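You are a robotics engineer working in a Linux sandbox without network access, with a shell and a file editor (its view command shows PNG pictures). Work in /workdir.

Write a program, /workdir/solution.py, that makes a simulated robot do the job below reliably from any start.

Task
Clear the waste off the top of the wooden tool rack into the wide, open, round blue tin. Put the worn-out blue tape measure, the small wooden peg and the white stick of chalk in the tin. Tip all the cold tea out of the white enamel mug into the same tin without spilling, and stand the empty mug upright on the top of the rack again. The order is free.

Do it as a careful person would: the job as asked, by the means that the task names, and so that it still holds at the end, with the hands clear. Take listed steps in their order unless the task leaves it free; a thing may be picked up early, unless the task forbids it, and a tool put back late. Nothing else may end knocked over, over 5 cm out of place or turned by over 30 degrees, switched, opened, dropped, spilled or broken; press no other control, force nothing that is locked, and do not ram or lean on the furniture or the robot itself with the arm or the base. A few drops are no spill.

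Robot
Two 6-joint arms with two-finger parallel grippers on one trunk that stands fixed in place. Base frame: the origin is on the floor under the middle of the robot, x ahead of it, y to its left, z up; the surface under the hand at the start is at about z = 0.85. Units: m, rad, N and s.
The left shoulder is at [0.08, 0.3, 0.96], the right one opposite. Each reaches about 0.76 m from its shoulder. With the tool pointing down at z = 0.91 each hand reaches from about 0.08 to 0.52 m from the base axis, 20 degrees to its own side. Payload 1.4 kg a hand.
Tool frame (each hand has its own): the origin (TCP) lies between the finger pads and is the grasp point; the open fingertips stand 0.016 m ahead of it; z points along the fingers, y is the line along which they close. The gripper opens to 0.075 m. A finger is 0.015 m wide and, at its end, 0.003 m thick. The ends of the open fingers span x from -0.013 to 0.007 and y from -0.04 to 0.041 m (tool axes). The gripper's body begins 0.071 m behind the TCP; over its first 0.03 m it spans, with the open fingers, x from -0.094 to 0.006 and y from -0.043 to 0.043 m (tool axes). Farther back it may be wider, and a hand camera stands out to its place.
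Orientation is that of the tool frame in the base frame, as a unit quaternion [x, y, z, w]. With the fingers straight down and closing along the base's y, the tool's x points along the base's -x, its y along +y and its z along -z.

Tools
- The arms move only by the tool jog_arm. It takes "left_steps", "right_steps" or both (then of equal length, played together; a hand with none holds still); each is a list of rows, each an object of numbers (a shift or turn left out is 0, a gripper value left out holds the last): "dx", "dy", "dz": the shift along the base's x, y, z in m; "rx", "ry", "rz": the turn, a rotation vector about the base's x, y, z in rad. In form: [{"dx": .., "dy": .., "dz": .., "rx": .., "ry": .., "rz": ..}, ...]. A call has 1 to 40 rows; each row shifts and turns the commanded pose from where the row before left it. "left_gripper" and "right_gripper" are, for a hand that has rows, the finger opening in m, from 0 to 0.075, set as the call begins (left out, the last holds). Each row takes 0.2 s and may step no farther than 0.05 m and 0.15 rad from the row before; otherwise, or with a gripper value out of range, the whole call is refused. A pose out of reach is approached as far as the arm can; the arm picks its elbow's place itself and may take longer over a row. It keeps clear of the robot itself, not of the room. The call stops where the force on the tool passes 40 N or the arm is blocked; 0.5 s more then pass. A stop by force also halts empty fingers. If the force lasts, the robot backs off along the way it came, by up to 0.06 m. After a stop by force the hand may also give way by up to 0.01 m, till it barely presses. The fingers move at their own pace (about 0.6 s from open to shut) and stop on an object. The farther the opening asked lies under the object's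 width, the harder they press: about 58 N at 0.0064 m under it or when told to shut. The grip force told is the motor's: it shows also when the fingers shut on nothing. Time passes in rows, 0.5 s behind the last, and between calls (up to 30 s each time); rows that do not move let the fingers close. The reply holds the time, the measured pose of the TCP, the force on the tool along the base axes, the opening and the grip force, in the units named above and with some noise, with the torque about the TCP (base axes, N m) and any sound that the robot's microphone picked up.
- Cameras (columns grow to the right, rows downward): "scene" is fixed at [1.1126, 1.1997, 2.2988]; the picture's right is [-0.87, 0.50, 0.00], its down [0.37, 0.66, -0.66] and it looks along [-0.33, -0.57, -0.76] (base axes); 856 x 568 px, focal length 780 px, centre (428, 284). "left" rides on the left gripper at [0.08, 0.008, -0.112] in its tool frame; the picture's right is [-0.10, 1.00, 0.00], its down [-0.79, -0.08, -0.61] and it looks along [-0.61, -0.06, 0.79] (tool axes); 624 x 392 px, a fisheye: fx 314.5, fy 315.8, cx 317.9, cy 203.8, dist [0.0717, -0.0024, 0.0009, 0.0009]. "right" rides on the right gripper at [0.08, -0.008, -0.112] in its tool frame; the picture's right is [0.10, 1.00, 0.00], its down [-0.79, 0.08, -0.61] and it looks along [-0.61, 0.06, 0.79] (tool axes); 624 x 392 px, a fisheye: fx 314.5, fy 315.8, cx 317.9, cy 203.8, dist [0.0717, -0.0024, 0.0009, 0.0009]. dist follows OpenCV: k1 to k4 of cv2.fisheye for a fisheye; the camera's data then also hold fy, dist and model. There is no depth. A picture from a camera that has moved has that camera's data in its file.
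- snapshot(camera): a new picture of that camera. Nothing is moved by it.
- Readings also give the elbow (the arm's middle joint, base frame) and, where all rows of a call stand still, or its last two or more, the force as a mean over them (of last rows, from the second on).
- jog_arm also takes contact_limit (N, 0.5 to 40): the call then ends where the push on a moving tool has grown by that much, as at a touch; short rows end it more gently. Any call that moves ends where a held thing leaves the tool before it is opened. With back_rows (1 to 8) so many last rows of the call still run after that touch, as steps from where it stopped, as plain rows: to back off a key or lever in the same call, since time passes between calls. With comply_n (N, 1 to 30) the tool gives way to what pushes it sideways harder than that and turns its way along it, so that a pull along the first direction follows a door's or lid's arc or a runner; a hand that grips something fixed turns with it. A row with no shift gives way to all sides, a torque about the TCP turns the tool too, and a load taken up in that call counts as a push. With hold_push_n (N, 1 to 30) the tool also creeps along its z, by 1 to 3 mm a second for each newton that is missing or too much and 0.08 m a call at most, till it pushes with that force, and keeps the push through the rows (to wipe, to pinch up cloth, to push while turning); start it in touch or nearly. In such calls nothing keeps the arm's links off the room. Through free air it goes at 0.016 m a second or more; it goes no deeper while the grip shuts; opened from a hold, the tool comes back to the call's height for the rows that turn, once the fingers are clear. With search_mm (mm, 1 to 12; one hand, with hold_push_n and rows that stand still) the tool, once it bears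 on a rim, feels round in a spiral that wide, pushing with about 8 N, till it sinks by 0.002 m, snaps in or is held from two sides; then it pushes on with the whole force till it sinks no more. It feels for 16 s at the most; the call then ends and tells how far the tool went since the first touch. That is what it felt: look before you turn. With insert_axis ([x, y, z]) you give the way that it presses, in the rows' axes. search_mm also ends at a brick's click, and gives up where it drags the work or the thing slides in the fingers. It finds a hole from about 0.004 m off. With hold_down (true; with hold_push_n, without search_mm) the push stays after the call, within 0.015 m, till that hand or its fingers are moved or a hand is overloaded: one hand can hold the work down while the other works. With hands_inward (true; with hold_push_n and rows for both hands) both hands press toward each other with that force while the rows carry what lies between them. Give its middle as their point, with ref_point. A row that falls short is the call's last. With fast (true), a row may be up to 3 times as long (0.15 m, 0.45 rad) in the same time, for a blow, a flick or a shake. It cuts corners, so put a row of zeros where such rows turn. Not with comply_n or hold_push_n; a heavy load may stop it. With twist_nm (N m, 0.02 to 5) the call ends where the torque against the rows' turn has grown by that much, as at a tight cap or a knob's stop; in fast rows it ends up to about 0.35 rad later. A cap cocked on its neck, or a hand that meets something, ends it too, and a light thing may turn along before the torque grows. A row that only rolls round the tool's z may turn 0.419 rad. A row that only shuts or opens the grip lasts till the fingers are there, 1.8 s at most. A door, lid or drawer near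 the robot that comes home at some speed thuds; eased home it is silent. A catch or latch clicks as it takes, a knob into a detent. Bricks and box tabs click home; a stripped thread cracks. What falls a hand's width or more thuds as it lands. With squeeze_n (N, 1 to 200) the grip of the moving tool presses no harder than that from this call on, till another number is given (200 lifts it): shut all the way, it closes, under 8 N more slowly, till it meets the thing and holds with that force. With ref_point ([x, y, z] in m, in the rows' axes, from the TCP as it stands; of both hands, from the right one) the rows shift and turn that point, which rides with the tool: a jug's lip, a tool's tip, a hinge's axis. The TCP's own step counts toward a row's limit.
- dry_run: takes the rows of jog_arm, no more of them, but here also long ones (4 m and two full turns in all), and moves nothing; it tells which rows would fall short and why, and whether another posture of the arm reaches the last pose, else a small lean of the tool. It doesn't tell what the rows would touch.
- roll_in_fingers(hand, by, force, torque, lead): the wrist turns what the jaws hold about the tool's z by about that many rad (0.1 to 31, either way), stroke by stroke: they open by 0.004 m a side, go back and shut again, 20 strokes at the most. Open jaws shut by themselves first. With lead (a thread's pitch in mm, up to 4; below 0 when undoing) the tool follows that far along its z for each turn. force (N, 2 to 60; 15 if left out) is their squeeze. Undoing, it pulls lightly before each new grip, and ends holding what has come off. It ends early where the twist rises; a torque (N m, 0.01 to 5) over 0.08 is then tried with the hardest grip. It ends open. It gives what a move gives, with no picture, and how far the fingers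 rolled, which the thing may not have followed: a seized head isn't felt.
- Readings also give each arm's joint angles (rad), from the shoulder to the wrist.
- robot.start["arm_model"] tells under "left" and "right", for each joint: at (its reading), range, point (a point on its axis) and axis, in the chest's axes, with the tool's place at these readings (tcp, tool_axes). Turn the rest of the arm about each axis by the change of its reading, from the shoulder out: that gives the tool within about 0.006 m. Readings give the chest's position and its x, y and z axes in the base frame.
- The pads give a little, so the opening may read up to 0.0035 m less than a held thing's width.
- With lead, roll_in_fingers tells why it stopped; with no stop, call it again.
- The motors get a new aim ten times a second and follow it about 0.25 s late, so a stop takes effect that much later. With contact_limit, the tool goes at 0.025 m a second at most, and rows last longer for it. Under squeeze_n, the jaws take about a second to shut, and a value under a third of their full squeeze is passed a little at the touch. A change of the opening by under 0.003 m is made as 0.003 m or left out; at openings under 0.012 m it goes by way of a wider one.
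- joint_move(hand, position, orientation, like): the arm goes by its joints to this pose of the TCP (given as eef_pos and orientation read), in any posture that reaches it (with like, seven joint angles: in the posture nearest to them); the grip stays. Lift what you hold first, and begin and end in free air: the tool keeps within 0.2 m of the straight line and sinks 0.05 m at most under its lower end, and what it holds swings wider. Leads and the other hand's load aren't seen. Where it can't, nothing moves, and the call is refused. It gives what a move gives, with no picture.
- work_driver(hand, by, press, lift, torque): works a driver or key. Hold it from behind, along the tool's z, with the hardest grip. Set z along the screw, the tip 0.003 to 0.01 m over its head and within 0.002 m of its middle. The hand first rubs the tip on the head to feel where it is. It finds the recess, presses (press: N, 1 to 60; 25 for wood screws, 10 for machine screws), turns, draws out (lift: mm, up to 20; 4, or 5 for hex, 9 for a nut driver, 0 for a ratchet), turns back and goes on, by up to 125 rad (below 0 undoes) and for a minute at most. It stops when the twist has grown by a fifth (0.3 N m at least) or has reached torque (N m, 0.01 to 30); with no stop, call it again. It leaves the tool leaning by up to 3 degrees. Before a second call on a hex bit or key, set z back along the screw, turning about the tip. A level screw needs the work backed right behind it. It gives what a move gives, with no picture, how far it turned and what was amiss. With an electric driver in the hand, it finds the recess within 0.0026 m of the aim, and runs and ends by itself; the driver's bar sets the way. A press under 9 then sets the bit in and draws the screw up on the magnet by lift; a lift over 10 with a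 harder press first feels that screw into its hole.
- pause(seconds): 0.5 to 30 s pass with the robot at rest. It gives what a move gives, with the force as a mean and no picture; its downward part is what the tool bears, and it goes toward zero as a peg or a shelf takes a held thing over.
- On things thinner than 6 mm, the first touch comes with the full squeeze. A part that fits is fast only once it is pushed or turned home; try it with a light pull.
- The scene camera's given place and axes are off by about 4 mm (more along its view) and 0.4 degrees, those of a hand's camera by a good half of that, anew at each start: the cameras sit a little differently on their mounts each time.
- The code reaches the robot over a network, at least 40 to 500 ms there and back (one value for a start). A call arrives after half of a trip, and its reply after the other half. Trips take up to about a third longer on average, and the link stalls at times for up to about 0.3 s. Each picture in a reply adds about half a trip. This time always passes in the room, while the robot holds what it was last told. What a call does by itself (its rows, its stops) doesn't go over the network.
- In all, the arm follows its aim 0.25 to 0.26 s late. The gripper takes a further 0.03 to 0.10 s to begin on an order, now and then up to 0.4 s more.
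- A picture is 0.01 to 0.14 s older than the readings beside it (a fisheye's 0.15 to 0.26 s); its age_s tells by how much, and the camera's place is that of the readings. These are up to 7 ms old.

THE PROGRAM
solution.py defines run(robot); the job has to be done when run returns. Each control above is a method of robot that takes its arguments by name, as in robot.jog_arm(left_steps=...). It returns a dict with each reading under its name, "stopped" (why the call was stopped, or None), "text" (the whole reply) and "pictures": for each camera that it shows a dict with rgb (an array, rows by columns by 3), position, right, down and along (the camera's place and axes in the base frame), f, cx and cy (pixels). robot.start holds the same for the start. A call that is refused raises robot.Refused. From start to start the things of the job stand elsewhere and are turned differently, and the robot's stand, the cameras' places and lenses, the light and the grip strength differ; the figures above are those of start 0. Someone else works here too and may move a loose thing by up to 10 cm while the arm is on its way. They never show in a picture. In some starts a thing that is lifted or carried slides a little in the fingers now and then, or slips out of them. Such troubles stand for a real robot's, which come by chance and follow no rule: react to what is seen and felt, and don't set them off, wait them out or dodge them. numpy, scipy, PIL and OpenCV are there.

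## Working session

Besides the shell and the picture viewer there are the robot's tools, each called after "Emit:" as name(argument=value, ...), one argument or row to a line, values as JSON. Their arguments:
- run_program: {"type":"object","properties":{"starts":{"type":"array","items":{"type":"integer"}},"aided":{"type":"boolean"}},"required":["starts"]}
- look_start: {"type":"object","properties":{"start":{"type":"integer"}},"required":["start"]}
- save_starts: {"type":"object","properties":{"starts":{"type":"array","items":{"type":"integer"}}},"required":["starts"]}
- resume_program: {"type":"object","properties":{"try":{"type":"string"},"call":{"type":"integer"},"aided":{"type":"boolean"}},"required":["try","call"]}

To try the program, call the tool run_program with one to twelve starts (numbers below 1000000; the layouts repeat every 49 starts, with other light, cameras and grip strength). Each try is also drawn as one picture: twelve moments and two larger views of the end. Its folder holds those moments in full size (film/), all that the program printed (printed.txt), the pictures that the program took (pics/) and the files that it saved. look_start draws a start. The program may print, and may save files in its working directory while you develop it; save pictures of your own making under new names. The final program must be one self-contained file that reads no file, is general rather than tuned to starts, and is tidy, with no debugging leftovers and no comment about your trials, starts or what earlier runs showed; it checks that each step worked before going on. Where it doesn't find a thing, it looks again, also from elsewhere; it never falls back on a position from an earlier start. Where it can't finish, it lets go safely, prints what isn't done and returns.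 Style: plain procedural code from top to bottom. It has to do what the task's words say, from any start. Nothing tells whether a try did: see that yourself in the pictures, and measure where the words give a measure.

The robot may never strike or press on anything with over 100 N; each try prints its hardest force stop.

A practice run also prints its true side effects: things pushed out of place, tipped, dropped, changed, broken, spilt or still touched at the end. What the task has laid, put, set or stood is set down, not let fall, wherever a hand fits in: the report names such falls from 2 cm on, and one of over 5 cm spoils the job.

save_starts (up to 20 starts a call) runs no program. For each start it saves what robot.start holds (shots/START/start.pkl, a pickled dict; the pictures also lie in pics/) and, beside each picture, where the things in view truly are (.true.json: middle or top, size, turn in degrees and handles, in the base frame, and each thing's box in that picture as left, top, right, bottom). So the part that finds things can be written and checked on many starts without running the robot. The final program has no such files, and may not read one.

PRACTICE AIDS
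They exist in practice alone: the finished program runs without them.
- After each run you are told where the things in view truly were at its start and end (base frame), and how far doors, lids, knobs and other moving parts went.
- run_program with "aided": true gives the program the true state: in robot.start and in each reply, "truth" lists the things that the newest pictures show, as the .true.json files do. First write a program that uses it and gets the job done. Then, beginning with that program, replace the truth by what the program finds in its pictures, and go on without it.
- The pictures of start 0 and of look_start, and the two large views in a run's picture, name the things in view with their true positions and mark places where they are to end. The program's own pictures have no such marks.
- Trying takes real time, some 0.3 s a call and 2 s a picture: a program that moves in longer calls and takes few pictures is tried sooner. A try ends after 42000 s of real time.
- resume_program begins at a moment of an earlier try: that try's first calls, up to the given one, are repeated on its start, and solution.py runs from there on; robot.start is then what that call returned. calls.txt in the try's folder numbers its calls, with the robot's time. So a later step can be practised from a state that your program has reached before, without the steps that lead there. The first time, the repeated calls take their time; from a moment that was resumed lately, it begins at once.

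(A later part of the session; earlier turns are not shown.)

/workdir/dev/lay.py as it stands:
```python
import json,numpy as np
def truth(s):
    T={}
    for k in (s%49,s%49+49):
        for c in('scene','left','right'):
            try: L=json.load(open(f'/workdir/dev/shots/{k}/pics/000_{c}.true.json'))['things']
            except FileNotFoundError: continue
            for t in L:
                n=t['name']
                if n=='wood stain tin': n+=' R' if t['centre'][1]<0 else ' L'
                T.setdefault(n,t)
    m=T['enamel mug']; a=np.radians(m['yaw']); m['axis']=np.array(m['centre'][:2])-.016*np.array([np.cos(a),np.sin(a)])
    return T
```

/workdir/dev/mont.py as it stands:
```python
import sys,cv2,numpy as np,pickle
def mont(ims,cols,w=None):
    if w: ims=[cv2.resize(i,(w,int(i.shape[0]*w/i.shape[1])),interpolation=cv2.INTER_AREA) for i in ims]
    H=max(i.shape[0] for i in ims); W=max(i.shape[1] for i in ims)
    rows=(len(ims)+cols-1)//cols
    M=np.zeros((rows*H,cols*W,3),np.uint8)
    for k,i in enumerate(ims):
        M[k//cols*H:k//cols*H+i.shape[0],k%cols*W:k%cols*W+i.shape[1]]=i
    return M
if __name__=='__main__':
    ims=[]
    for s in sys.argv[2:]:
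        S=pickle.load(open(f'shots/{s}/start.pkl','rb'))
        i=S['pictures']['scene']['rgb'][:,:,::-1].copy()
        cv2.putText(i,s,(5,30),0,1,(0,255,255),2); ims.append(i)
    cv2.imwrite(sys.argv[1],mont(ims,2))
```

```bash
cd /workdir; cat src/d_things.py src/e_room.py src/f_plans.py
```

```text
# ---------------------------------------------------------------- finding the things

def ring(radius, z, count=32):
    angle = np.arange(count) * 2 * np.pi / count
    return np.stack([radius * np.cos(angle), radius * np.sin(angle), np.full(count, z)], -1)


def rod(length, radius, sides):
    end = ring(radius, 0.0, sides)[:, [2, 0, 1]]
    return np.vstack([end + [x, 0, end[:, 2].max()] for x in (-length / 2, length / 2)])


TIN_RADIUS, TIN_HEIGHT, MUG_RADIUS, MUG_HEIGHT = 0.098, 0.085, 0.0425, 0.08
TAPE_FACE = np.vstack([ring(0.034, 0.0, 16)[:9, :2], [[-0.034, -0.032], [0.034, -0.032]]])
HANDLE = np.array([[0.052, 0, 0.068], [0.062, 0, 0.067], [0.07, 0, 0.06], [0.072, 0, 0.05], [0.068, 0, 0.039],
                   [0.06, 0, 0.031], [0.05, 0, 0.026]])
SHAPES = {  # corner points, with the origin under the middle
    "tin": np.vstack([ring(TIN_RADIUS, 0.0), ring(TIN_RADIUS, TIN_HEIGHT)]),
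    "mug": np.vstack([ring(0.039, 0.0), ring(0.0412, 0.004), ring(0.042, 0.078)]),
    "chalk": rod(0.08, 0.006, 12),
    "peg": rod(0.06, 0.01, 6),
    "tape": np.array([[x, y, z + 0.032] for x, z in TAPE_FACE for y in (-0.015, 0.015)]),
    "fallen tape": np.array([[x, y, z] for x, y in TAPE_FACE for z in (0.0, 0.031)]),
}
COLOUR = {"tin": "cool", "mug": "white", "chalk": "white", "peg": "orange", "tape": "dark", "fallen tape": "dark"}
TRIAL_TURNS = {"tape": [0, 45, 90, 135], "fallen tape": [0, 90, 180, 270]}


def outline(view, shape, p, R, count=48):
    """Points round a convex shape's silhouette and their outward normals, in the shape's own frame."""
    eye = (camera_pose(view)[0] - p) @ R
    ahead = unit(shape.mean(0) - eye)
    across = unit(np.cross(ahead, [0.3, 0.1, 1.0]))
    flat = (shape - eye) @ np.c_[across, np.cross(ahead, across)] / np.maximum((shape - eye) @ ahead, 1e-3)[:, None]
    hull = cv2.convexHull(np.float32(flat * 100), returnPoints=False).ravel()
    hull = np.r_[hull, hull[0]]
    lengths = np.r_[0, np.cumsum(np.linalg.norm(np.diff(flat[hull], axis=0), axis=1))]
    marks = (np.arange(count) + 0.5) / count * lengths[-1]
    points = np.stack([np.interp(marks, lengths, column) for column in shape[hull].T], -1)
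    normals = unit(np.cross(np.diff(shape[hull], axis=0)[np.searchsorted(lengths, marks) - 1], points - eye))
    return points, normals * np.sign(((points - shape.mean(0)) * normals).sum(1))[:, None]


def likeness(name, views, p, R, reach):
    """How well poses of a thing, all close to the first, fit the views, and how much of the thing is in sight."""
    score, sight = np.zeros(len(p)), 0.0
    for view in views:
        eye = camera_pose(view)[0]
        points, normals = outline(view, SHAPES[name], p[0], R[0])
        inner = min(reach, 0.8 * SHAPES[name][:, 1].max())
        probes = points + np.array([-inner, -inner / 2, reach / 2, reach])[:, None, None] * normals
        uv = project(view, placed(probes.reshape(-1, 3), p, R)).reshape(len(p), 4, -1, 2)
        sharpness = min(1.0, view["f"] / np.linalg.norm(p[0] - eye) / 900) ** 2
        weight = sharpness * sample(view["clear"], uv[0]).min(0) / len(points)
        if weight.sum() < 0.02:
            continue
        step = np.einsum("k,nkm->nm", [0.5, 0.5, -0.5, -0.5], sample(view[COLOUR[name]], uv))
        if name == "peg":
            edge = np.einsum("k,nkm->nm", [0.5, 0.5, -0.5, -0.5], sample(view["light"], uv))
            edge = np.tanh(np.maximum(edge, np.minimum(-edge - 0.12, 0.1)).clip(-0.05) / 0.12)
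            step = (0.6 * np.tanh(step) + 0.6 * edge) * sample(view["wood"], uv[:, [0, 3]]).min(1)
        score += step @ weight
        sight += weight.sum()
        if name == "mug":
            score += sharpness * rim_likeness(view, p, R, reach)
    return score / (sight + 0.15), sight


def rim_likeness(view, p, R, reach):
    """How well poses of the mug put its rim on a dark line."""
    rim = ring(MUG_RADIUS, MUG_HEIGHT - 0.001, 40)
    normals = unit(np.cross(np.cross(UP, rim), rim - (camera_pose(view)[0] - p[0]) @ R[0]))
    offsets = np.array([-0.003 - reach, -reach / 2, 0, reach / 2, 0.003 + reach])
    uv = project(view, placed((rim + offsets[:, None, None] * normals).reshape(-1, 3), p, R)).reshape(len(p), 5, -1, 2)
    light = sample(view["light"], uv)
    line = np.tanh((light[:, [0, 4]].min(1) - light[:, 1:4].mean(1)) / 0.5)
    return line @ sample(view["clear"], uv[0]).min(0) / len(rim)


def snap(name, views, p, R, spread):
    """Move a pose, by about spread (a shift and a turn), till the thing's outline lies on the pictures' edges."""
    for scale, reach in ((1.0, 0.01), (0.7, 0.007), (0.45, 0.005), (0.25, 0.003), (0.12, 0.002), (0.06, 0.002)):
        steps = np.vstack([np.zeros(6), rng.normal(size=(20 * np.count_nonzero(spread) ** 2, 6)) * spread * scale])
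        turns = Rotation.from_rotvec(steps[:, 3:]).as_matrix()
        middle = R @ SHAPES[name].mean(0)
        score, sight = likeness(name, views, p + steps[:, :3] + middle - turns @ middle, turns @ R, reach)
        step = steps[np.argsort(-score)[:5]].mean(0)
        change = Rotation.from_rotvec(step[3:]).as_matrix()
        p, R = p + step[:3] + middle - change @ middle, change @ R
    score, sight = likeness(name, views, p[None], R[None], 0.004)
    return {"name": name, "p": p, "R": R, "score": score[0], "sight": sight}


def seeds(name, views, allowed, count):
    """Places and turns where the views, laid flat at the thing's mid height, look most like its footprint."""
    shape, grid = SHAPES[name], GRID[::2, ::2]
    total, weight = 0.0, 0.05
    for view in views:
        uv = project(view, grid + UP * shape[:, 2].mean())
        near = np.minimum(1, view["f"] / np.linalg.norm(grid - camera_pose(view)[0], axis=-1) / 900) ** 2
        clear = sample(view["clear"], uv) * near
        colour = sample(view[COLOUR[name]], uv)
        if name == "peg":  # as light as the wood round it, unlike a knot
            clear, light = clear * sample(view["wood"], uv), sample(view["light"], uv)
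            colour = colour + np.clip((light - blur(light * clear, 4) / (blur(clear, 4) + 1e-4)) / 0.12, -1.5, 1.0)
        total, weight = total + clear * colour, weight + clear
    yaws = rad(np.arange(0, 180, 15)) if name in ("chalk", "peg", "tape") else np.zeros(1)
    maps = []
    for yaw in yaws:
        stamp = np.zeros((71, 71), np.uint8)
        corners = (shape @ turn(2, yaw).T)[:, 1::-1] / (2 * CELL) + 35
        cv2.fillConvexPoly(stamp, cv2.convexHull(np.int32(corners.round())), 1)
        margin = cv2.dilate(stamp, np.ones((7, 7))) - stamp
        along, across = (np.dstack(np.mgrid[-35:36, -35:36]) @ turn(2, yaw)[:2, :2]).transpose(2, 0, 1)
        end = np.abs(along) * np.ptp(shape[:, 1]) > np.abs(across) * np.ptp(shape[:, 0])
        sides = [margin * part for part in (end & (along > 0), end & (along < 0), ~end & (across > 0), ~end & (across < 0))]
        steps = [cv2.filter2D(np.float32(total / weight), -1, stamp / stamp.sum() - side / side.sum()) for side in sides]
        maps.append(np.min(steps, 0) if name in ("chalk", "peg") else np.mean(steps, 0))
    best = np.where(allowed(grid), np.max(maps, 0), -9)
    peaks = np.argwhere((best == ndimage.maximum_filter(best, 11)) & (best > 0.05))
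    peaks = peaks[np.argsort(-best[tuple(peaks.T)])[:count]]
    return [(grid[i, j], turn(2, yaws[np.argmax(np.array(maps)[:, i, j])])) for i, j in peaks]


def handle_direction(views, p):
    """The mug's turn: where its handle would stand out white in the views and cover no bare wood."""
    R = turn(2, rad(np.arange(0, 360, 4)))
    score = np.zeros(len(R))
    for view in views:
        uv = project(view, placed(HANDLE, p, R))
        body = np.zeros(view["clear"].shape, np.uint8)
        cv2.fillConvexPoly(body, cv2.convexHull(np.int32(project(view, SHAPES["mug"] + p))), 1)
        near = min(1.0, view["f"] / np.linalg.norm(p - camera_pose(view)[0]) / 900)
        evidence = (0.3 * view["white"] - (1 - view["cool"])) * view["clear"] * (body == 0)
        score += near * sample(evidence, uv).mean(1)
    return R[np.argmax(ndimage.gaussian_filter1d(score, 1.0, mode="wrap"))]


def find(name, views, near=None, within=0.14):
    """The best match for a thing that lies on the rack top, anywhere or close to a given place."""
    def allowed(points):
        free = on_rack(points, -0.01)
        if near is not None:
            free &= np.linalg.norm(points[..., :2] - near[:2], axis=-1) < within
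        if name != "tin" and "tin" in now["things"]:
            free &= np.linalg.norm(points[..., :2] - now["things"]["tin"]["p"][:2], axis=-1) > TIN_RADIUS
        return free

    found = []
    for shape in ("tape", "fallen tape") if "tape" in name else (name,):
        size = 0.012 if shape in ("tin", "mug") else 0.006
        spread = np.array([size, size, 0, 0, 0, 0 if shape in ("tin", "mug") else 0.25])
        old = now["things"].get(name)
        if near is not None and old and old["name"] == shape:
            found.append(snap(shape, views, old["p"], old["R"], spread / 2))
        for p, R in seeds(shape, views, allowed, (12 if shape == "peg" else 4) // (1 if near is None else 2)):
            found += [snap(shape, views, p, turn(2, yaw) @ R, spread) for yaw in rad(TRIAL_TURNS.get(shape, [0]))]
    best = max(found, key=lambda thing: thing["score"], default=None)
    if best and name == "mug":
        best["R"] = handle_direction(views, best["p"])
    now["runners"] = sorted([t["score"] for t in found if np.linalg.norm(t["p"] - best["p"]) > 0.03 or t["name"] != best["name"]] + [0])[-1]  # DEV
    return best


# ---------------------------------------------------------------- room to move

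VOXEL = 0.01
VOXELS = np.stack(np.meshgrid(np.arange(0.2, 1.1, VOXEL), np.arange(-0.8, 0.8, VOXEL),
                              TOP + np.arange(0.005, 0.42, VOXEL), indexing="ij"), -1)
# Balls (x, y, z, radius) that fill the hand and one finger, and points that stand for a carried thing.
HAND_BALLS = np.array([[x, y, -0.087, 0.018] for x in (-0.079, -0.044, -0.009) for y in (-0.038, 0.0, 0.038)]
                      + [[-0.044, 0, -0.12, 0.036], [-0.044, 0, -0.166, 0.04], [0.08, 0, -0.115, 0.022], [0.04, 0, -0.125, 0.02]])
FINGER_BALLS = np.array([[0.001, 0.0, 0.009, 0.006], [-0.002, 0.002, -0.006, 0.007], [0.001, 0.005, -0.024, 0.007],
                         [-0.016, 0.005, -0.024, 0.007], [-0.002, 0.009, -0.044, 0.01], [-0.026, 0.009, -0.044, 0.01],
                         [-0.004, 0.012, -0.062, 0.012], [-0.034, 0.012, -0.062, 0.012]])
BODIES = {name: SHAPES[name][::step] for name, step in (("chalk", 4), ("peg", 2), ("tape", 1), ("fallen tape", 1))}
BODIES["mug"] = np.vstack([ring(0.041, z, 10) for z in (0.002, 0.04, 0.078)] + [HANDLE[1::2] + [0.003, 0, 0]])


def distance_to(thing, points):
    local = (points - thing["p"]) @ thing["R"]
    if thing["name"] in ("tin", "mug"):
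        radius, height = (TIN_RADIUS, TIN_HEIGHT) if thing["name"] == "tin" else (MUG_RADIUS, MUG_HEIGHT)
        wall = np.hypot(np.hypot(local[..., 0], local[..., 1]) - radius, np.maximum(local[..., 2] - height, 0))
        if thing["name"] == "tin":
            return wall
        return np.minimum(wall, np.linalg.norm(local - [0.055, 0, 0.048], axis=-1) - 0.022)
    shape = SHAPES[thing["name"]]
    return np.linalg.norm(local - np.clip(local, shape.min(0), shape.max(0)), axis=-1)


def map_clutter(views):
    """Distances to all else on the rack: the space in front of which no view has seen bare wood."""
    for view in views:
        now["seen through"] |= sample(view["plain"], project(view, VOXELS)) > 0.5
    solid = ~now["seen through"] & (VOXELS[..., 0] > now["rack"] - RACK_DEPTH / 2 + 0.05)
    solid[..., 4:] = np.logical_and.accumulate(solid[..., 4:], -1)
    height = (solid * VOXELS[..., 2]).max(-1)
    for thing in now["things"].values():
        footprint = VOXELS[:, :, 4]
        inside = np.linalg.norm(footprint[..., :2] - thing["p"][:2], axis=-1) < {"tin": TIN_RADIUS, "mug": MUG_RADIUS}.get(thing["name"], 0)
        now["claimed"] |= inside | (distance_to(thing, footprint) < 0.025)
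    height = ndimage.grey_opening(np.where(now["claimed"] | (height < TOP + 0.04), 0, height), 2)
    now["height"] = height
    now["clutter"] = np.float32(ndimage.distance_transform_edt(VOXELS[..., 2] > height[..., None]) - 0.5) * VOXEL


def free_space(points, skip=()):
    """How far points are from all that stands on the rack, but for the things named in skip."""
    cells = np.moveaxis((points - VOXELS[0, 0, 0]) / VOXEL, -1, 0)
    space = ndimage.map_coordinates(now["clutter"], cells, order=1, mode="nearest")
    for name, thing in now["things"].items():
        if name not in skip:
            space = np.minimum(space, distance_to(thing, points))
    return space


def gap(hand, q, opening, load=None, skip=(), landing=False):
    """The least room round the arm and its load; when landing, fingers and load may touch the top."""
    error = now["error"][hand]
    p, R, elbow, wrist, motor = chain(hand, q + error[:6])
    balls = np.vstack([HAND_BALLS] + [(FINGER_BALLS + [0, opening / 2, 0, 0]) * [1, side, 1, 1] for side in (1, -1)])
    parts = [np.stack([motor, wrist, (2 * wrist + elbow) / 3], -2), placed(balls[:, :3], p, R)]
    points = np.concatenate(parts + ([] if load is None else [placed(load, p, R)]), -2) + error[6:]
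    radii = np.r_[0.04, 0.045, 0.035, balls[:, 3], np.full(points.shape[-2] - len(balls) - 3, 0.003)]
    idle = placed(np.array([-0.01, 0, -0.1])[None], *hand_pose(other(hand)))
    space = np.minimum(free_space(points, skip), np.linalg.norm(points - idle, axis=-1) - 0.14)
    raised = 3 + len(HAND_BALLS) if landing else None
    space[..., :raised] = np.minimum(space[..., :raised], points[..., :raised, 2] - TOP)
    return (space - radii).min(-1)


# ---------------------------------------------------------------- planning

NO_WAY = 10.0  # a plan that costs this much breaks a limit
PAD = np.array([0.001, 0.0, 0.008])  # the middle of a fingertip's pad
GRIPS = {  # opening on the way in, width when held, squeeze in N, tolerable skew in degrees
    "chalk": (0.045, 0.012, 15, 22), "peg": (0.055, 0.019, 20, 22), "tape": (0.072, 0.032, 30, 12),
    "fallen tape": (0.075, 0.066, 30, 5), "mug": (0.045, 0.009, 55, 0),
}
# Ranges of the numbers that the plans are made of.
TAKE = np.array([rad([-100, 100]), rad([0, 62]), rad([-150, 150]), [0, 0.05]])
PUT = np.array([rad([-100, 100]), rad([0, 62]), rad([-150, 150]), [-1, 1], [-1, 1], [0, 0.09], rad([0, 25])])
PINCH = np.array([rad([-60, 60]), rad([40, 74]), [-1, 1], [-0.008, 0.01], [0, 0.06]])
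POUR = np.array([rad([-85, 85]), rad([-75, 75]), rad([-60, 60]), rad([108, 120]), [-0.07, 0.07], [-0.07, 0.07],
                 [-0.07, 0.07], [-0.07, 0.07], [0.15, 0.22], [0.09, 0.19], [0.07, 0.19]])
STAND = np.array([rad([-50, 50]), [-1, 1], [-1, 1], [0, 0.05]])
WAY = np.array([[0, 0.5], [-0.6, 0.1], [-0.5, 0.6], [-0.35, 0.1], [0.5, 1], [-0.6, 0.1], [-0.5, 0.6], [-0.35, 0.1]])


def search(cost, ranges, count=1500, rounds=10):
    """The cheapest numbers within their ranges, by rounds of sampling round the best so far."""
    low, high = ranges.T
    x = rng.uniform(low, high, (2 * count, len(low)))
    for k in range(rounds):
        costs = cost(x)
        order = np.argsort(costs)
        best, least = x[order[:max(40 - 4 * k, 8)]], costs[order[0]]
        mixed = np.where(rng.random((count, len(low))) < 0.85, *best[rng.integers(len(best), size=(2, count))])
        nudge = rng.normal(size=mixed.shape) * (rng.random(mixed.shape) < 0.6) * (high - low) * 0.2 * 0.78**k
        x = np.vstack([best, np.clip(mixed + nudge, low, high)])
    return best[:1], least


def strain(room):
    """Nothing for a room of 1 or more, rising to 2 where none is left, and NO_WAY beyond."""
    return 2 * np.clip(1 - room, 0, 1) ** 2 + (room < 0) * (NO_WAY - 5 * room)


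def bearing(hand, p):
    return np.arctan2(p[..., 1] - BASE[hand][1], p[..., 0] - BASE[hand][0])


def level(angle):
    return turn(2, angle)[..., 0]


def stroke(hand, p, R, rise, back, nod=0.0):
    """Postures from a low pose up to one that is higher, nearer the robot and less steep, and their cost."""
    f = np.linspace(0, 1, 5)
    out = bearing(hand, p)[:, None]
    p = p[:, None] + rise * f[:, None] * UP - (back[:, None] * f**2)[..., None] * level(out)
    q, room = inverse(hand, p, turn(2, out) @ turn(1, -np.reshape(nod, (-1, 1)) * f) @ turn(2, -out) @ R[:, None])
    return q, strain(room.min(1)) + 3 * back + 0.5 * nod + 0.05 * (q[:, 0, 4:] ** 2).sum(1)


def lowest(points, R):
    return (points @ flip(R))[..., 2].min(-1)


def load_of(name, grip):
    """The points of a held thing in the tool frame; a grip is the thing's pose in that frame."""
    return placed(BODIES[name], *grip)[..., None, :, :]


def take_plan(hand, thing, x):
    """Cost, postures (from the grasp up) and grip for taking a thing by its sides."""
    name = thing["name"]
    opening, held, _, tolerable = GRIPS[name]
    R = tool_axes(bearing(hand, thing["p"]) + x[:, 0], x[:, 1], x[:, 2])
    closing = R[:, :, 1] @ thing["R"]
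    closing *= np.sign(closing[:, 1:2])
    skew, lean = np.arctan2(-closing[:, 0], closing[:, 1]), np.arcsin(closing[:, 2])
    middle = thing["p"] + UP * SHAPES[name][:, 2].max() / 2
    p = middle - R @ PAD
    if name != "tape":
        p[:, 2] = TOP + (0.008 if name == "fallen tape" else 0.0) - lowest(np.vstack(fingers(held)), R)
    q, cost = stroke(hand, p, R, 0.08 if name == "tape" else 0.065, x[:, 3])
    cost += strain(gap(hand, q, opening, skip=[name.split()[-1]], landing=True).min(1) / 0.02)
    cost += (skew / rad(tolerable)) ** 2 + (lean / rad(min(tolerable, 14))) ** 2 + 0.7 * x[:, 1] ** 2
    seated = flip(R) @ thing["R"] @ turn(2, skew) @ turn(0, lean)
    return cost, q, (apply(flip(R), middle - p) * [1, 0, 1] - seated[..., 2] * SHAPES[name][:, 2].max() / 2, seated)


def spot_on_rack(x, skip, wanted):
    """Places on the rack top for pairs of numbers from -1 to 1, and the cost of having less space there than wanted."""
    p = np.c_[now["rack"] + x[:, 0] * (RACK_DEPTH / 2 - 0.08), 0.45 * x[:, 1], np.full(len(x), TOP)]
    beside_tin = np.linalg.norm(p - now["things"]["tin"]["p"], axis=1) - TIN_RADIUS
    return p, strain((np.minimum(free_space(p + 0.02 * UP, skip), beside_tin) - 0.06) / (wanted - 0.06))


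def put_plan(hand, name, grip, x, in_tin):
    """Cost, postures and resting pose for laying a held thing in the tin, or on the rack for the other hand."""
    skip = [name.split()[-1]]
    if in_tin:
        spot, cost = now["things"]["tin"]["p"] + np.c_[0.07 * x[:, 3:5], np.full(len(x), 0.002)], 0.0
    else:
        spot, cost = spot_on_rack(x[:, 3:5], skip, 0.11)
        cost += (np.maximum(np.linalg.norm((spot - BASE[other(hand)])[:, :2], axis=1) - 0.45, 0) / 0.07) ** 2
    R = tool_axes(bearing(hand, spot) + x[:, 0], x[:, 1], x[:, 2])
    opening = min(GRIPS[name][1] + 0.018, 0.075)
    middle = grip[0] + grip[1][..., 2] * SHAPES[name][:, 2].max() / 2
    p = spot - apply(R, middle)
    p[:, 2] = spot[:, 2] - np.minimum(lowest(placed(SHAPES[name], *grip), R), lowest(np.vstack(fingers(opening)), R))
    axes = R @ grip[1]
    fall = (p + apply(R, middle) - spot)[:, 2] - SHAPES[name][:, 2].max() / 2
    cost += (fall / (0.01 if in_tin else 0.004)) ** 2 + 0.3 * x[:, 1] ** 2
    if "tape" in name:
        cost += (np.arccos(np.clip(axes[:, 2, 2], -1, 1)) / rad(14 if in_tin else 7)) ** 2
    q, effort = stroke(hand, p, R, 0.115 if in_tin else 0.065, x[:, 5], x[:, 6])
    cost += effort + strain(gap(hand, q, opening, load_of(name, grip), skip, landing=True).min(1) / 0.02)
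    return cost, q, (spot, turn(2, np.arctan2(axes[:, 1, 0], axes[:, 0, 0])))


def pinch_plan(hand, mug, x):
    """Cost, postures and grip for pinching the mug's rim at one side, with the fingers leaning forward."""
    heading, tilt, side = bearing(hand, mug["p"]) + x[:, 0], x[:, 1], np.where(x[:, 2] > 0, 1.0, -1.0)
    R, ahead, outward = tool_axes(heading, tilt), level(heading), level(heading + side * np.pi / 2)
    depth = np.minimum((0.033 - 0.0075 / np.cos(tilt)) / np.tan(tilt), 0.016)
    offset = 0.037 * outward + (MUG_HEIGHT - depth)[:, None] * UP
    q, cost = stroke(hand, mug["p"] + offset + x[:, 3:4] * ahead, R, 0.06, x[:, 4])
    cost += strain(gap(hand, q, GRIPS["mug"][0], skip=["mug"], landing=True).min(1) / 0.015)
    cost += strain((np.arccos(np.clip(outward @ mug["R"][:, 0], -1, 1)) - rad(42)) / rad(25))
    cost += ((x[:, 3] - 0.009) / 0.015) ** 2 + (np.maximum(tilt - rad(56), 0) / rad(12)) ** 2
    droop = turn(2, heading) @ turn(0, side * rad(5)) @ turn(2, -heading)
    return cost, q, (apply(flip(R) @ droop, -offset - 0.009 * ahead), flip(R) @ droop @ mug["R"])


def tool_for(p, R, grip):
    """The tool's pose that gives a held thing the pose p, R."""
    axes = R @ flip(grip[1])
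    return p - apply(axes, grip[0]), axes


def pour_plan(hand, grip, x):
    """Cost and postures for tipping the mug, away from the fingers, with its lip over the tin."""
    tin = now["things"]["tin"]["p"]
    f = np.linspace(0, 1, 7)
    pinch = apply(flip(grip[1]), -grip[0])
    lip_side = np.arctan2(-pinch[..., 1], -pinch[..., 0]) + x[:, 0]
    fingers_side = np.arctan2(grip[1][..., 2, 1], grip[1][..., 2, 0])
    direction = (bearing(hand, tin) + lip_side - fingers_side + x[:, 1])[:, None] + x[:, 2:3] * (f - 0.5)
    R = turn(2, direction) @ turn(1, rad(20) + (x[:, 3:4] - rad(20)) * f) @ turn(2, -lip_side)[:, None]
    shift = x[:, None, 4:6] * (1 - f)[:, None] + x[:, None, 6:8] * f[:, None]
    height = x[:, 8:11] @ np.maximum(1 - np.abs(2 * f - np.arange(3)[:, None]), 0)
    lip = MUG_RADIUS * level(lip_side) + MUG_HEIGHT * UP
    p = tin + np.concatenate([shift, height[..., None]], -1) - apply(R, lip[:, None])
    q, room = inverse(hand, *tool_for(p, R, (grip[0][..., None, :], grip[1][..., None, :, :])))
    cost = strain(room.min(1)) + strain(gap(hand, q, 0.01, load_of("mug", grip), ["mug"]).min(1) / 0.025)
    cost += strain((rad(45) - np.abs(np.diff(q, axis=1)).max((1, 2))) / rad(20))
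    stream = np.maximum(np.linalg.norm(shift, axis=-1), np.linalg.norm(shift + 0.035 * level(direction)[..., :2], axis=-1))
    cost += strain((TIN_RADIUS - 0.022 - stream[:, 1:].max(1)) / 0.045) + strain((TIN_RADIUS - 0.01 - stream[:, 0]) / 0.02)
    cost += strain((np.abs(wrap(lip_side)) - rad(25)) / rad(35))
    cost += ((height[:, 2:].mean(1) - 0.08) / 0.07) ** 2 + ((rad(120) - x[:, 3]) / rad(14)) ** 2 + 0.4 * x[:, 0] ** 2
    return cost, q


def stand_plan(hand, grip, x, for_other):
    """Cost, postures and pose for standing the mug on the rack, for good or for the other hand."""
    spot, cost = spot_on_rack(x[:, 1:3], ["mug"], 0.13 if for_other else 0.1)
    if for_other:
        cost += (np.maximum(np.linalg.norm((spot - BASE[other(hand)])[:, :2], axis=1) - 0.53, 0) / 0.06) ** 2
    else:
        cost += 4 * np.linalg.norm(spot - now["mug's place"], axis=1)
    R = turn(2, bearing(hand, spot) + x[:, 0] - np.arctan2(grip[1][..., 2, 1], grip[1][..., 2, 0]))
    q, effort = stroke(hand, *tool_for(spot, R, grip), 0.06, x[:, 3])
    cost += effort + strain(gap(hand, q, GRIPS["mug"][0], load_of("mug", grip), ["mug"], landing=True).min(1) / 0.025)
    return cost, q, (spot, R)


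def way_plan(hand, start, goal, x, opening, name, grip):
    """Cost and postures of a way between two postures that keeps well above things, and a mug upright."""
    vias = [start + v[:, :1] * (goal - start) + np.c_[0 * v[:, 0], v[:, 1], v[:, 2], v[:, 3] - v[:, 1] - v[:, 2], 0 * v[:, :2]]
            for v in (x[:, :4], x[:, 4:])]
    knots = np.stack(np.broadcast_arrays(start, *vias, goal), 1)
    f = np.linspace(0, 1, 6, endpoint=False)[:, None]
    q = (knots[:, :-1, None] * (1 - f) + knots[:, 1:, None] * f).reshape(len(x), -1, 6)
    gaps = gap(hand, q, opening, load_of(name, grip) if name else None, [name.split()[-1]] if name else [])
    p, R = forward(hand, q)
    lengths = np.linalg.norm(np.diff(p, axis=1), axis=-1)
    cost = strain((gaps.min(1) - min(gaps[0, 0] - 0.004, 0)) / 0.02) + 2 * lengths.sum(1)
    cost += 15 * (lengths * np.clip(1 - gaps[:, 1:] / 0.07, 0, 1) ** 2).sum(1) + 0.1 * np.abs(np.diff(knots, axis=1)).sum((1, 2))
    cost += strain((np.minimum(knots[:, 1:3] - WAY_LOW, HIGH - knots[:, 1:3]).min((1, 2)) - 0.03) / 0.08)
    if name == "mug":
        cost += strain((rad(30) - np.arccos(np.clip((R @ grip[1])[..., 2, 2].min(1), -1, 1))) / rad(10))
    return cost, knots[:, 1:]
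```

```bash
cd /workdir; cat src/g_moves.py src/h_looks.py src/i_job.py src/z_dev.py build.sh
```

```text
# ---------------------------------------------------------------- moving

def bounded(q):
    return np.clip(q, WAY_LOW + 0.01, HIGH - 0.02)


def lowered(hand, q, depth):
    p, R = forward(hand, q)
    return inverse(hand, p - depth * UP, R)[0]


def holding(hand):
    """Whether the thing that the hand took is still between its fingers."""
    name = now["held"][hand]
    return name is not None and width(hand) > 0.3 * GRIPS[name][1]


def reach(hand, path, tolerance=0.006, **options):
    """Drive a path, making up for the arm's sag, and trim the miss at its end. True if all went well."""
    why = drive(hand, bounded(path + now["sag"][hand]), **options)
    for _ in range(2):
        if why or np.linalg.norm(forward(hand, path[-1])[0] - hand_pose(hand)[0]) < tolerance:
            break
        now["sag"][hand] = np.clip(now["sag"][hand] + 0.8 * (path[-1] - joints(hand)), -0.08, 0.08)
        why = drive(hand, [bounded(path[-1] + now["sag"][hand])], **options)
    log("reach", hand, why, "miss", (hand_pose(hand)[0] - forward(hand, path[-1])[0]) * 1e3, "sag", now["sag"][hand] * 1e3, "w %.4f" % width(hand))  # DEV
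    return not why and (now["held"][hand] is None or holding(hand))


def land(hand, path, press):
    """Come down a path till fingers or load bear lightly on what lies under them."""
    if not reach(hand, path[:-1], step=0.02):
        return False
    now["sag"][hand] = np.zeros(6)
    aim, depth = forward(hand, path[-1])[0][2] - press, press
    for _ in range(3):
        before = hand_pose(hand)[0][2]
        if drive(hand, [bounded(lowered(hand, path[-1], depth))], step=0.008):
            return False
        short = hand_pose(hand)[0][2] - aim
        log("land", hand, "miss", (hand_pose(hand)[0] - forward(hand, path[-1])[0]) * 1e3, "depth %.4f" % depth, now["reading"][hand + "_force"])  # DEV
        if short < 0.002 or before - hand_pose(hand)[0][2] < 0.001:
            break
        depth += min(short + 0.001, 0.006)
    return True


def travel(hand, goal, opening=None, grip=None, **options):
    """Go to a posture by a free way, empty with this opening or with a thing in this grip."""
    name = now["held"][hand]
    start, span = joints(hand), width(hand) if opening is None else max(opening, width(hand))
    x, cost = search(lambda x: way_plan(hand, start, goal, x, span, name, grip)[0], WAY, 300, 6)
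    log("travel", hand, "cost %.1f" % cost)  # DEV
    if cost >= NO_WAY + 2:
        return False
    if opening is not None:
        options[hand + "_gripper"] = opening
        now["sag"][hand] = np.zeros(6)
    pace = {"step": 0.02, "swing": 0.07} if name == "mug" else {}
    return reach(hand, way_plan(hand, start, goal, x, span, name, grip)[1][0], 0.01 if name else 0.03, rest=2, **pace, **options)


def rise(hand, height):
    """Straight up, and a little back so as to stay within reach."""
    p, R = hand_pose(hand)
    q = stroke(hand, p[None], R[None], height, np.array([0.3 * height]), 1.5 * height * (now["held"][hand] != "mug"))[0][0]
    return reach(hand, q[1:], 0.03)


def stand_by(hand):
    """Take an empty hand aside, to where its camera overlooks the rack."""
    goal = posture(hand, *ASIDE)
    if np.abs(joints(hand) - goal).max() > 0.1 and not travel(hand, goal, 0.075):
        rise(hand, 0.08)
        travel(hand, goal, 0.075)


def let_go(hand, opening):
    """Stop pressing, then open."""
    drive(hand, [bounded(joints(hand))])
    now["held"][hand] = None
    set_fingers(hand, opening)


def grasp(hand, name):
    """Shut the fingers. True if something of the right width is between them."""
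    _, held, squeeze, _ = GRIPS[name]
    set_fingers(hand, 0.0, squeeze_n=squeeze)
    jog(hand, [{}] * 2)
    log("grasp", hand, name, "w %.4f" % width(hand), now["reading"][hand + "_gripper_force"], now["reading"]["stopped"])  # DEV
    now["held"][hand] = name
    return max(held - 0.012, 0.4 * held) < width(hand) < held + 0.012


# ---------------------------------------------------------------- looking

ASIDE = (30, 0.23, 1.05, 18, 0, -35)
SURVEY = [(15, 0.27, 1.05, 12), (-45, 0.33, 1.06, 18), (-28, 0.5, 1.06, 30, -70), (-12, 0.38, 1.07, 24), (-3, 0.48, 1.06, 30, 70)]
THINGS = ("tin", "mug", "chalk", "peg", "tape")
SURE = 0.42  # a match that scores this much is the thing


def snapshot(camera):
    picture = now["robot"].snapshot(camera=camera)["pictures"][camera]
    view = make_view(picture, None, 0.0) if camera == "scene" else make_view(picture, camera, width(camera))
    keep(view)  # DEV
    return view


def survey(hand):
    """Pictures from a round of high postures."""
    views = []
    for pose in SURVEY:
        drive(hand, [posture(hand, *pose)], rest=2, **{hand + "_gripper": 0.0})
        views.append(snapshot(hand))
    drive(hand, [posture(hand, *ASIDE)], **{hand + "_gripper": 0.075})
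    return views


def get_bearings():
    """Look the rack over, calibrate both arms, and find the things and all that is in the way."""
    for hand in HANDS:
        p, R = hand_pose(hand)
        drive(hand, [inverse(hand, p + z * UP, R)[0] for z in (0.04, 0.08, 0.11)] + [posture(hand, *ASIDE)])
    views = {hand: survey(hand) for hand in HANDS}
    scene = snapshot("scene")
    now["rack"] = find_rack([scene])
    now["reference"] = top_view(scene)
    for hand in HANDS:
        if not any(calibrate(hand, views[hand]) > 0.45 for _ in range(3)):
            views[hand] = survey(hand)
            if not any(calibrate(hand, views[hand]) > 0.3 for _ in range(3)):
                return False
        log("calibrated", hand, np.mean([grain_match([v], v["error"]) for v in views[hand]]), np.degrees(now["error"][hand][:6]), now["error"][hand][6:] * 1e3)  # DEV
    views = views["left"] + views["right"] + [scene]
    now["rack"] = find_rack(views)
    for name in THINGS:
        update(name, views)
    map_clutter(views)
    return True


def update(name, views, near=None):
    """Look for a thing in fresh views and note where it is. True if they show it."""
    thing = find(name, views, near)
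    log("update", name, len(views), thing and (thing["name"], thing["p"] * 1e3, "yaw %.0f score %.2f/%.2f sight %.2f" % (np.degrees(np.arctan2(thing["R"][1, 0], thing["R"][0, 0])), thing["score"], now["runners"], thing["sight"])), vs_truth(name, thing))  # DEV
    if thing is None or thing["score"] < SURE:
        return False
    now["things"][name] = thing
    return True


def has_moved(old, new):
    turned = abs(old["R"][:, 0] @ new["R"][:, 1]) > 0.2 and new["name"] != "mug"
    return np.linalg.norm(old["p"] - new["p"]) > 0.012 or turned or old["name"] != new["name"]


def look_at(hand, p, way):
    """A picture of a place from one of three sides, or nothing if the hand can't get there."""
    side, back, roll = ((-10, 0.07, -70), (13, 0.07, 70), (0, 0.14, 0))[way]
    out = np.clip(np.linalg.norm((p - BASE[hand])[:2]) - back, 0.24, 0.54 if roll else 0.5)
    goal = posture(hand, np.degrees(bearing(hand, p)) * SIDE[hand] + side, out, 1.05, 12 + 80 * (out - 0.26), roll)
    stand_by(other(hand))
    return [snapshot(hand)] if travel(hand, bounded(goal), 0.075) else []


def nearer_hand(p):
    return min(HANDS, key=lambda hand: np.linalg.norm(p - BASE[hand]))


def locate(name, near=None):
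    """Find a thing anew: from close by where it was last, else from all over the rack."""
    if near is not None:
        views = []
        for way in range(3):
            views += look_at(nearer_hand(near), near, way)
            if len(views) > 1 and update(name, views, near):
                return True
    for hand in HANDS:
        stand_by(hand)
    views = survey("left") + survey("right") + [snapshot("scene")]
    for each in THINGS:
        if each != name and each not in now["done"]:
            update(each, views)
    return update(name, views)


def glance(hand):
    """Check from where the cameras are that nothing has been moved. True if the tin is where it was."""
    views = [snapshot(camera) for camera in ("scene",) + HANDS]
    tin = now["things"]["tin"]
    for name, old in list(now["things"].items()):
        if name in ("tin", "mug", "tape") and name not in now["done"] and name not in (now["held"][hand] or ""):
            if update(name, views, old["p"]) and name != "tin" and not has_moved(old, now["things"][name]):
                now["things"][name] = old
    for name in now["done"] - {"mug"}:
        now["things"][name]["p"] = now["things"][name]["p"] + now["things"]["tin"]["p"] - tin["p"]
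    return not has_moved(tin, now["things"]["tin"])


def mug_in_hand(hand, grip):
    """The mug's pose in the fingers, as the hand's own camera sees it."""
    view = snapshot(hand)
    p, R = forward(hand, view["q"])
    mug = snap("mug", [view], p + R @ grip[0], R @ grip[1], np.array([0.005, 0.005, 0.005, 0.09, 0.09, 0]))
    log("in hand", "score %.2f" % mug["score"], "rim shift", (R.T @ (mug["p"] + mug["R"][:, 2] * .08 - p) - grip[0] - grip[1][:, 2] * .08) * 1e3, "turn", np.degrees(Rotation.from_matrix(R.T @ mug["R"] @ grip[1].T).as_rotvec()), "up", mug["R"][:, 2] * 57)  # DEV
    show(view, [mug])  # DEV
    return (R.T @ (mug["p"] - p), R.T @ mug["R"]) if mug["score"] > 0.3 else grip


def tea_left(views):
    """Whether the part of the mug's floor that the views show is mostly covered with tea."""
    floor = np.vstack([ring(radius, 0.006, 24) for radius in (0.01, 0.02, 0.03)])
    mug, tea, seen = now["things"]["mug"]["p"], 0.0, 0.0
    for view in views:
        lines = camera_pose(view)[0] - mug - floor
        at_rim = floor + lines * (MUG_HEIGHT - 0.006) / lines[:, 2:]
        uv = project(view, mug + floor)
        clear = sample(view["clear"], uv) * (np.linalg.norm(at_rim[:, :2], axis=1) < MUG_RADIUS - 0.008)
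        tea, seen = tea + clear @ (1 - sample(view["cool"], uv)), seen + clear.sum()
    log("tea", tea, seen)  # DEV
    return tea > 0.4 * seen + 1


# ---------------------------------------------------------------- the job

def whole_plan(hand, name, direct):
    """The cheapest way to take a thing and, with that grip, to empty it into the tin or pass it on."""
    thing = now["things"][name]
    if name == "mug":
        first, ranges = pinch_plan, (PINCH, POUR if direct else STAND)
    else:
        first, ranges = take_plan, (TAKE, PUT)

    def cost(x):
        effort, _, grip = first(hand, thing, x)
        x = x[:, len(ranges[0]):]
        if name != "mug":
            return effort + put_plan(hand, thing["name"], grip, x, direct)[0]
        return effort + (pour_plan(hand, grip, x) if direct else stand_plan(hand, grip, x, True))[0]

    x, least = search(cost, np.vstack(ranges))
    log("plan", hand, name, direct, "cost %.1f" % least, np.round(x[0], 3).tolist())  # DEV
    return {"cost": least + (0 if direct else 3), "hand": hand, "direct": direct, "take": lambda thing: first(hand, thing, x)}


def choose_plan(name):
    hand = nearer_hand(now["things"][name]["p"])
    plans = [whole_plan(hand, name, True)]
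    if plans[0]["cost"] > 2.5:
        plans.append(whole_plan(other(hand), name, True))
        if nearer_hand(now["things"]["tin"]["p"]) != hand:
            plans.append(whole_plan(hand, name, False))
    return min(plans, key=lambda plan: plan["cost"])


def pick_up(name):
    """Take a thing off the rack. Returns the plan and the grip, or None."""
    for _ in range(4):
        thing, plan = now["things"][name], choose_plan(name)
        hand, opening = plan["hand"], GRIPS[thing["name"]][0]
        stand_by(other(hand))
        if plan["cost"] >= NO_WAY + 3 or not travel(hand, plan["take"](thing)[1][0, -1], opening):
            return None
        view = snapshot(hand)
        seen = update(name, [view], thing["p"])
        show(view, [now["things"][name]])  # DEV
        if not seen or has_moved(thing, now["things"][name]):
            if not locate(name, now["things"][name]["p"]):
                return None
            continue
        now["things"][name]["R"] = thing["R"] if name == "mug" else now["things"][name]["R"]
        _, path, grip = plan["take"](now["things"][name])
        down = path[0, ::-1]
        there = reach(hand, down, 0.003, step=0.015) if name in ("mug", "tape") and thing["name"] == name else land(hand, down, 0.002)
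        if there and grasp(hand, thing["name"]):
            if reach(hand, path[0, 1:], 0.01, step=0.012, rest=2):
                return plan, (grip[0][0], grip[1][0])
            if holding(hand):
                land(hand, down, 0.003)
        let_go(hand, opening)
        rise(hand, 0.07)
        return None
    return None


def approach(hand, grip, plan, ranges, end):
    """Carry a thing to one end of a plan's path; plan again if the tin has been moved meanwhile."""
    for _ in range(3):
        x, cost = search(lambda x: plan(x)[0], ranges)
        log("approach", hand, "cost %.1f" % cost, np.round(x[0], 3).tolist())  # DEV
        if cost >= NO_WAY or not travel(hand, plan(x)[1][0, end], grip=grip):
            return None
        if glance(hand):
            return plan(x)
    return None


def set_down(hand, name, grip, plan, ranges):
    """Set a held thing down by a plan and draw the hand away. True if it was held until it was down."""
    shape = now["held"][hand]
    found = approach(hand, grip, plan, ranges, -1)
    if found is None:
        return False
    _, path, (p, R) = found
    if not land(hand, path[0, ::-1], 0.004) or not holding(hand):
        if holding(hand):
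            reach(hand, path[0, 2:], 0.03)
        return False
    let_go(hand, GRIPS["mug"][0] if name == "mug" else min(GRIPS[shape][1] + 0.018, 0.075))
    now["things"][name] = {"name": shape, "p": p[0], "R": R[0]}
    reach(hand, path[0, 1:], 0.03, step=0.02)
    return True


def put_back(hand, name, grip, for_other):
    """Set a held thing on the rack top. True if that worked."""
    if name == "mug":
        grip = mug_in_hand(hand, grip)
        return set_down(hand, name, grip, lambda x: stand_plan(hand, grip, x, for_other), STAND)
    return set_down(hand, name, grip, lambda x: put_plan(hand, now["held"][hand], grip, x, False), PUT)


def pour(hand, grip):
    """Tip the mug slowly over the tin, let it drain and right it again. True if it went all the way."""
    found = approach(hand, grip, lambda x: pour_plan(hand, grip, x), POUR, 0)
    if found is None:
        return False
    path, reached = found[1][0], 0
    while reached < len(path) - 1 and reach(hand, path[reached + 1:reached + 2], 0.012, step=0.012, swing=0.04):
        reached += 1
        keep(make_view(now["robot"].snapshot(camera="scene")["pictures"]["scene"], None, 0)) if reached in (3, 6) else None  # DEV
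    if holding(hand):
        now["reading"] = now["robot"].pause(seconds=4.0)
        reach(hand, path[reached::-1], 0.015, step=0.02, swing=0.08, rest=2)
    return reached == len(path) - 1


def deal_with(name):
    """One try at getting a thing, or the mug's tea, into the tin. True if it is there afterwards."""
    taken = pick_up(name)
    if taken is None:
        return False
    (plan, grip), done = taken, False
    hand = plan["hand"]
    if plan["direct"] and name == "mug":
        grip = mug_in_hand(hand, grip)
        done = pour(hand, grip)
    elif plan["direct"]:
        done = set_down(hand, name, grip, lambda x: put_plan(hand, now["held"][hand], grip, x, True), PUT)
    for for_other in (not plan["direct"], False, False):
        if holding(hand):
            put_back(hand, name, grip, for_other)
    if now["held"][hand]:
        give_up(hand)
        now["things"][name]["p"] = hand_pose(hand)[0] * [1, 1, 0] + TOP * UP
        return False
    if done and name == "mug":
        place = now["things"]["mug"]["p"]
        views = look_at(hand, place, 0) + look_at(hand, place, 1)
        done = update("mug", views, place) and not tea_left(views)
    return done


def give_up(hand):
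    """Free a hand that has lost its thing, or that has found no way to go on with it."""
    if holding(hand):
        drive(hand, [bounded(lowered(hand, joints(hand), z)) for z in np.arange(0.01, hand_pose(hand)[0][2] - TOP, 0.01)], contact_limit=8)
    let_go(hand, 0.05)
    rise(hand, 0.06)


def run(robot):
    now.clear()
    now.update(robot=robot, reading=robot.start, things={}, done=set(), held=dict.fromkeys(HANDS))
    now.update({"error": {hand: np.zeros(9) for hand in HANDS}, "sag": {hand: np.zeros(6) for hand in HANDS},
                "command": {hand: joints(hand) for hand in HANDS}, "mount": {hand: camera_mount(hand) for hand in HANDS},
                "seen through": np.zeros(VOXELS.shape[:3], bool), "claimed": np.zeros(VOXELS.shape[:2], bool)})
    jobs = {"chalk": "the chalk is not in the tin", "peg": "the peg is not in the tin",
            "mug": "the mug is not emptied and stood back", "tape": "the tape measure is not in the tin"}
    try:
        if get_bearings() and ("tin" in now["things"] or locate("tin")):
            for lap in range(2):
                for name in jobs:
                    for attempt in range(3):
                        known = now["things"].get(name)
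                        if name in now["done"] or ((lap or attempt or not known) and not locate(name, known and known["p"])):
                            break
                        now.setdefault("mug's place", now["things"][name]["p"]) if name == "mug" else None
                        if deal_with(name):
                            now["done"].add(name)
                        log("=====", name, name in now["done"], now["reading"]["time_s"])  # DEV
            for hand in HANDS:
                stand_by(hand)
    except robot.Refused as refusal:
        print("A call was refused:", refusal)
        for hand in HANDS:
            if now["held"][hand]:
                give_up(hand)
    finally:  # DEV
        finish()  # DEV
    for name, text in jobs.items():
        if name not in now["done"]:
            print("Not done:", text)


import pickle, time
np.set_printoptions(precision=1, suppress=True, linewidth=250)
KEPT = []
def log(*a):
    with open("log.txt", "a") as f: print("%.0f" % now["reading"]["time_s"], *a, file=f)
def keep(view):
    KEPT.append({k: v for k, v in view.items() if k in ("rgb", "position", "right", "down", "along", "f", "fy", "cx", "cy", "dist", "hand")})
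    KEPT[-1]["opening"] = width(view["hand"]) if view["hand"] else 0.0
    KEPT[-1]["things"] = {k: dict(v) for k, v in now["things"].items()}
    log("picture", len(KEPT) - 1, view["hand"])
def vs_truth(name, thing):
    return ""
def show(view, things):
    im = view["rgb"][..., ::-1].copy()
    for t in things:
        pts = outline(view, SHAPES[t["name"]], t["p"], t["R"])[0]
        if t["name"] == "mug": pts = np.vstack([pts, HANDLE, ring(MUG_RADIUS, MUG_HEIGHT - .001, 40)])
        for u in project(view, placed(pts, t["p"], t["R"])):
            if np.abs(u).max() < 2000: cv2.circle(im, (int(u[0] + .5), int(u[1] + .5)), 1, (0, 255, 0), -1)
    cv2.imwrite("show_%03d.jpg" % (len(KEPT) - 1), im[::-1, ::-1])
def finish():
    log("cpu", time.process_time())
    pickle.dump(dict(views=KEPT, error=now["error"], mount=now["mount"], rack=now.get("rack"), height=now.get("height")), open("kept.pkl", "wb"))
#!/bin/bash
cd /workdir
if [ "$1" = final ]; then cat src/[a-y]_*.py | grep -v '# DEV' > solution.py; else cat src/*.py > solution.py; fi
python -m py_compile solution.py && wc -l solution.py
```

```bash
cd /workdir; tail -n +150 runs/010_start1/log.txt; cat runs/010_start1/printed.txt; ls runs/010_start1/pics runs/010_start1/film; cat dev/lib.py; cat shots/1/*scene*.true.json 2>/dev/null | head -c 2500; ls shots/1
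```

```text
293 reach right None miss [-4.3 -2.3 -4.3] sag [  2.9 -28.8 -17.6 -26.    3.7  -4. ] w 0.0325
293 picture 39 None
293 picture 40 left
293 picture 41 right
293 update tin 3 ('tin', array([575. ,  -3.6, 850. ]), 'yaw 0 score 0.41/0.07 sight 1.02') 
296 reach right None miss [-0.3  1.5  2.2] sag [  1.1  -3.2 -29.6 -14.1   0.7  -2.1] w 0.0325
298 land right miss [ 0.8  0.9 14.8] depth 0.0040 [-7.0, -2.8, 2.5]
299 land right miss [ 1.   1.4 13.6] depth 0.0100 [6.1, 3.6, 9.5]
300 land right miss [ 2.1  3.9 12.4] depth 0.0160 [4.9, 3.0, 7.1]
304 reach right None miss [ 0.2  0.1 -9.3] sag [0. 0. 0. 0. 0. 0.] w 0.0498
304 ===== tape True 304.0
304 travel right cost 1.4
309 reach right None miss [ 1.1 -1.4 -1.3] sag [0. 0. 0. 0. 0. 0.] w 0.0747
309 cpu 71.674420794
runs/010_start1/film:
00_0s.png
01_20s.png
02_48s.png
03_84s.png
04_102s.png
05_135s.png
06_166s.png
07_195s.png
08_206s.png
09_237s.png
10_292s.png
11_309s.png

runs/010_start1/pics:
000_left.json
000_left.png
000_right.json
000_right.png
000_scene.json
000_scene.png
005_left.json
005_left.png
008_left.json
008_left.png
010_left.json
010_left.png
013_left.json
013_left.png
015_left.json
015_left.png
019_right.json
019_right.png
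022_right.json
022_right.png
024_right.json
024_right.png
027_right.json
027_right.png
029_right.json
029_right.png
032_scene.json
032_scene.png
035_left.json
035_left.png
047_scene.json
047_scene.png
048_left.json
048_left.png
049_right.json
049_right.png
059_left.json
059_left.png
070_scene.json
070_scene.png
071_left.json
071_left.png
072_right.json
072_right.png
082_left.json
082_left.png
084_left.json
084_left.png
087_left.json
087_left.png
089_left.json
089_left.png
099_left.json
099_left.png
103_scene.json
103_scene.png
104_left.json
104_left.png
105_right.json
105_right.png
111_scene.json
111_scene.png
117_scene.json
117_scene.png
122_left.json
122_left.png
125_scene.json
125_scene.png
126_left.json
126_left.png
127_right.json
127_right.png
129_scene.json
129_scene.png
130_left.json
130_left.png
131_right.json
131_right.png
140_left.json
140_left.png
142_left.json
142_left.png
146_right.json
146_right.png
155_scene.json
155_scene.png
156_left.json
156_left.png
157_right.json
157_right.png
import pickle,types,sys,time,glob
src=''.join(open(f).read() for f in sorted(glob.glob('/workdir/src/[a-y]_*.py')))
open('/tmp/lib_src.py','w').write(src)
exec(compile(src,'/tmp/lib_src.py','exec'))
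from lay import truth
from mont import mont
np.set_printoptions(precision=1,suppress=True,linewidth=200)
def load(s,run='009'):
    S=pickle.load(open(f'/workdir/shots/{s}/start.pkl','rb'))
    now.clear(); now.update(robot=types.SimpleNamespace(start=S),reading=S,error={h:np.zeros(9) for h in HANDS})
    now['mount']={h:camera_mount(h) for h in HANDS}
    L=pickle.load(open(f'/workdir/runs/{run}_start{s}/log.pkl','rb'))
    V=[make_view(p,None if h=='scene' else h,0.) for h,q,p in L]
    now['rack']=find_rack(V[-1:])
    now['reference']=top_view(V[-1])
    return L,V
STARTS=(2,5,21,37,48,7,12,22,25,33)
def ready(s):
    L,V=load(s); e,ev=pickle.load(open('/workdir/dev/err.pkl','rb'))[s]; now['error']=dict(e)
    for v,x in zip(V,ev):
        if x is not None: v['error']=x
    now['rack']=find_rack(V); now['views']=V
    return V
TN={'tin':'biscuit tin','mug':'enamel mug','chalk':'chalk stick','peg':'beech peg','tape':'tape measure'}
def terr(name,t,T):
    g=T[TN[name]]; c=g['axis'] if name=='mug' else np.array(g['centre'][:2]); yaw=np.degrees(np.arctan2(t['R'][1,0],t['R'][0,0]))-g['yaw']
    yaw=(yaw+180)%360-180 if name=='mug' else 0 if name=='tin' else (yaw+90)%180-90
    return (t['p'][:2]-c)*1e3,yaw
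def draw(v,things):
    im=v['rgb'][...,::-1].copy()
    for t in things:
        pts=outline(v,SHAPES[t['name']],t['p'],t['R'])[0]
        if t['name']=='mug': pts=np.vstack([pts,HANDLE,ring(MUG_RADIUS,MUG_HEIGHT-.002,40)])
        for u in project(v,placed(pts,t['p'],t['R'])):
            if 0<=u[0]<im.shape[1]-1 and 0<=u[1]<im.shape[0]-1: im[int(u[1]+.5),int(u[0]+.5)]=(0,255,0)
    return im
IDLE=(30,.23,1.05,18,0,-35)
def synth(s):
    from mkref import rack
    T=truth(s); c=rack(s)[:2]+[.65,-.15]
    now.clear(); now.update(error={h:np.zeros(9) for h in HANDS},rack=c[0],things={},reading={})
    for h in HANDS:
        q=posture(h,*IDLE); sg=SIDE[h]; now['reading'][h+'_joint angles']=[-sg*q[0],q[1],0,q[2]+np.pi/2,q[3],sg*q[4]+np.pi/2,-sg*q[5]]
    for n,k in TN.items():
        g=T[k]; now['things'][n]=dict(name=n,p=np.r_[g['axis'] if n=='mug' else g['centre'][:2],TOP],R=turn(2,rad(g['yaw'])))
    now["mug's place"]=now['things']['mug']['p']
    P=VOXELS[:,:,0,:2]; H=np.zeros(P.shape[:2])
    def cyl(x,r,h): H[np.linalg.norm(P-x,axis=-1)<r]=TOP+h
    def box(x,a,b,h): H[(abs(P-x)<[a,b]).all(-1)]=TOP+h
    cyl(c+[.12,.57],.06,.14)
    if 'wood stain tin R' in T: cyl(T['wood stain tin R']['centre'][:2],.06,.15)
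    box(c+[.13,.05],.02,.23,.06); box(c+[-.1,-.49],.17,.045,.08); cyl(c+[.23,.45],.035,.29); cyl(c+[.22,.61],.035,.29); box(c+[.2,-.5],.07,.14,.29); box(c+[.5,0],.22,2,.4)
    now['clutter']=np.float32(ndimage.distance_transform_edt(VOXELS[...,2]>H[...,None])-.5)*VOXEL
log=keep=show=vs_truth=lambda *a: None
pics
start.pkl
```

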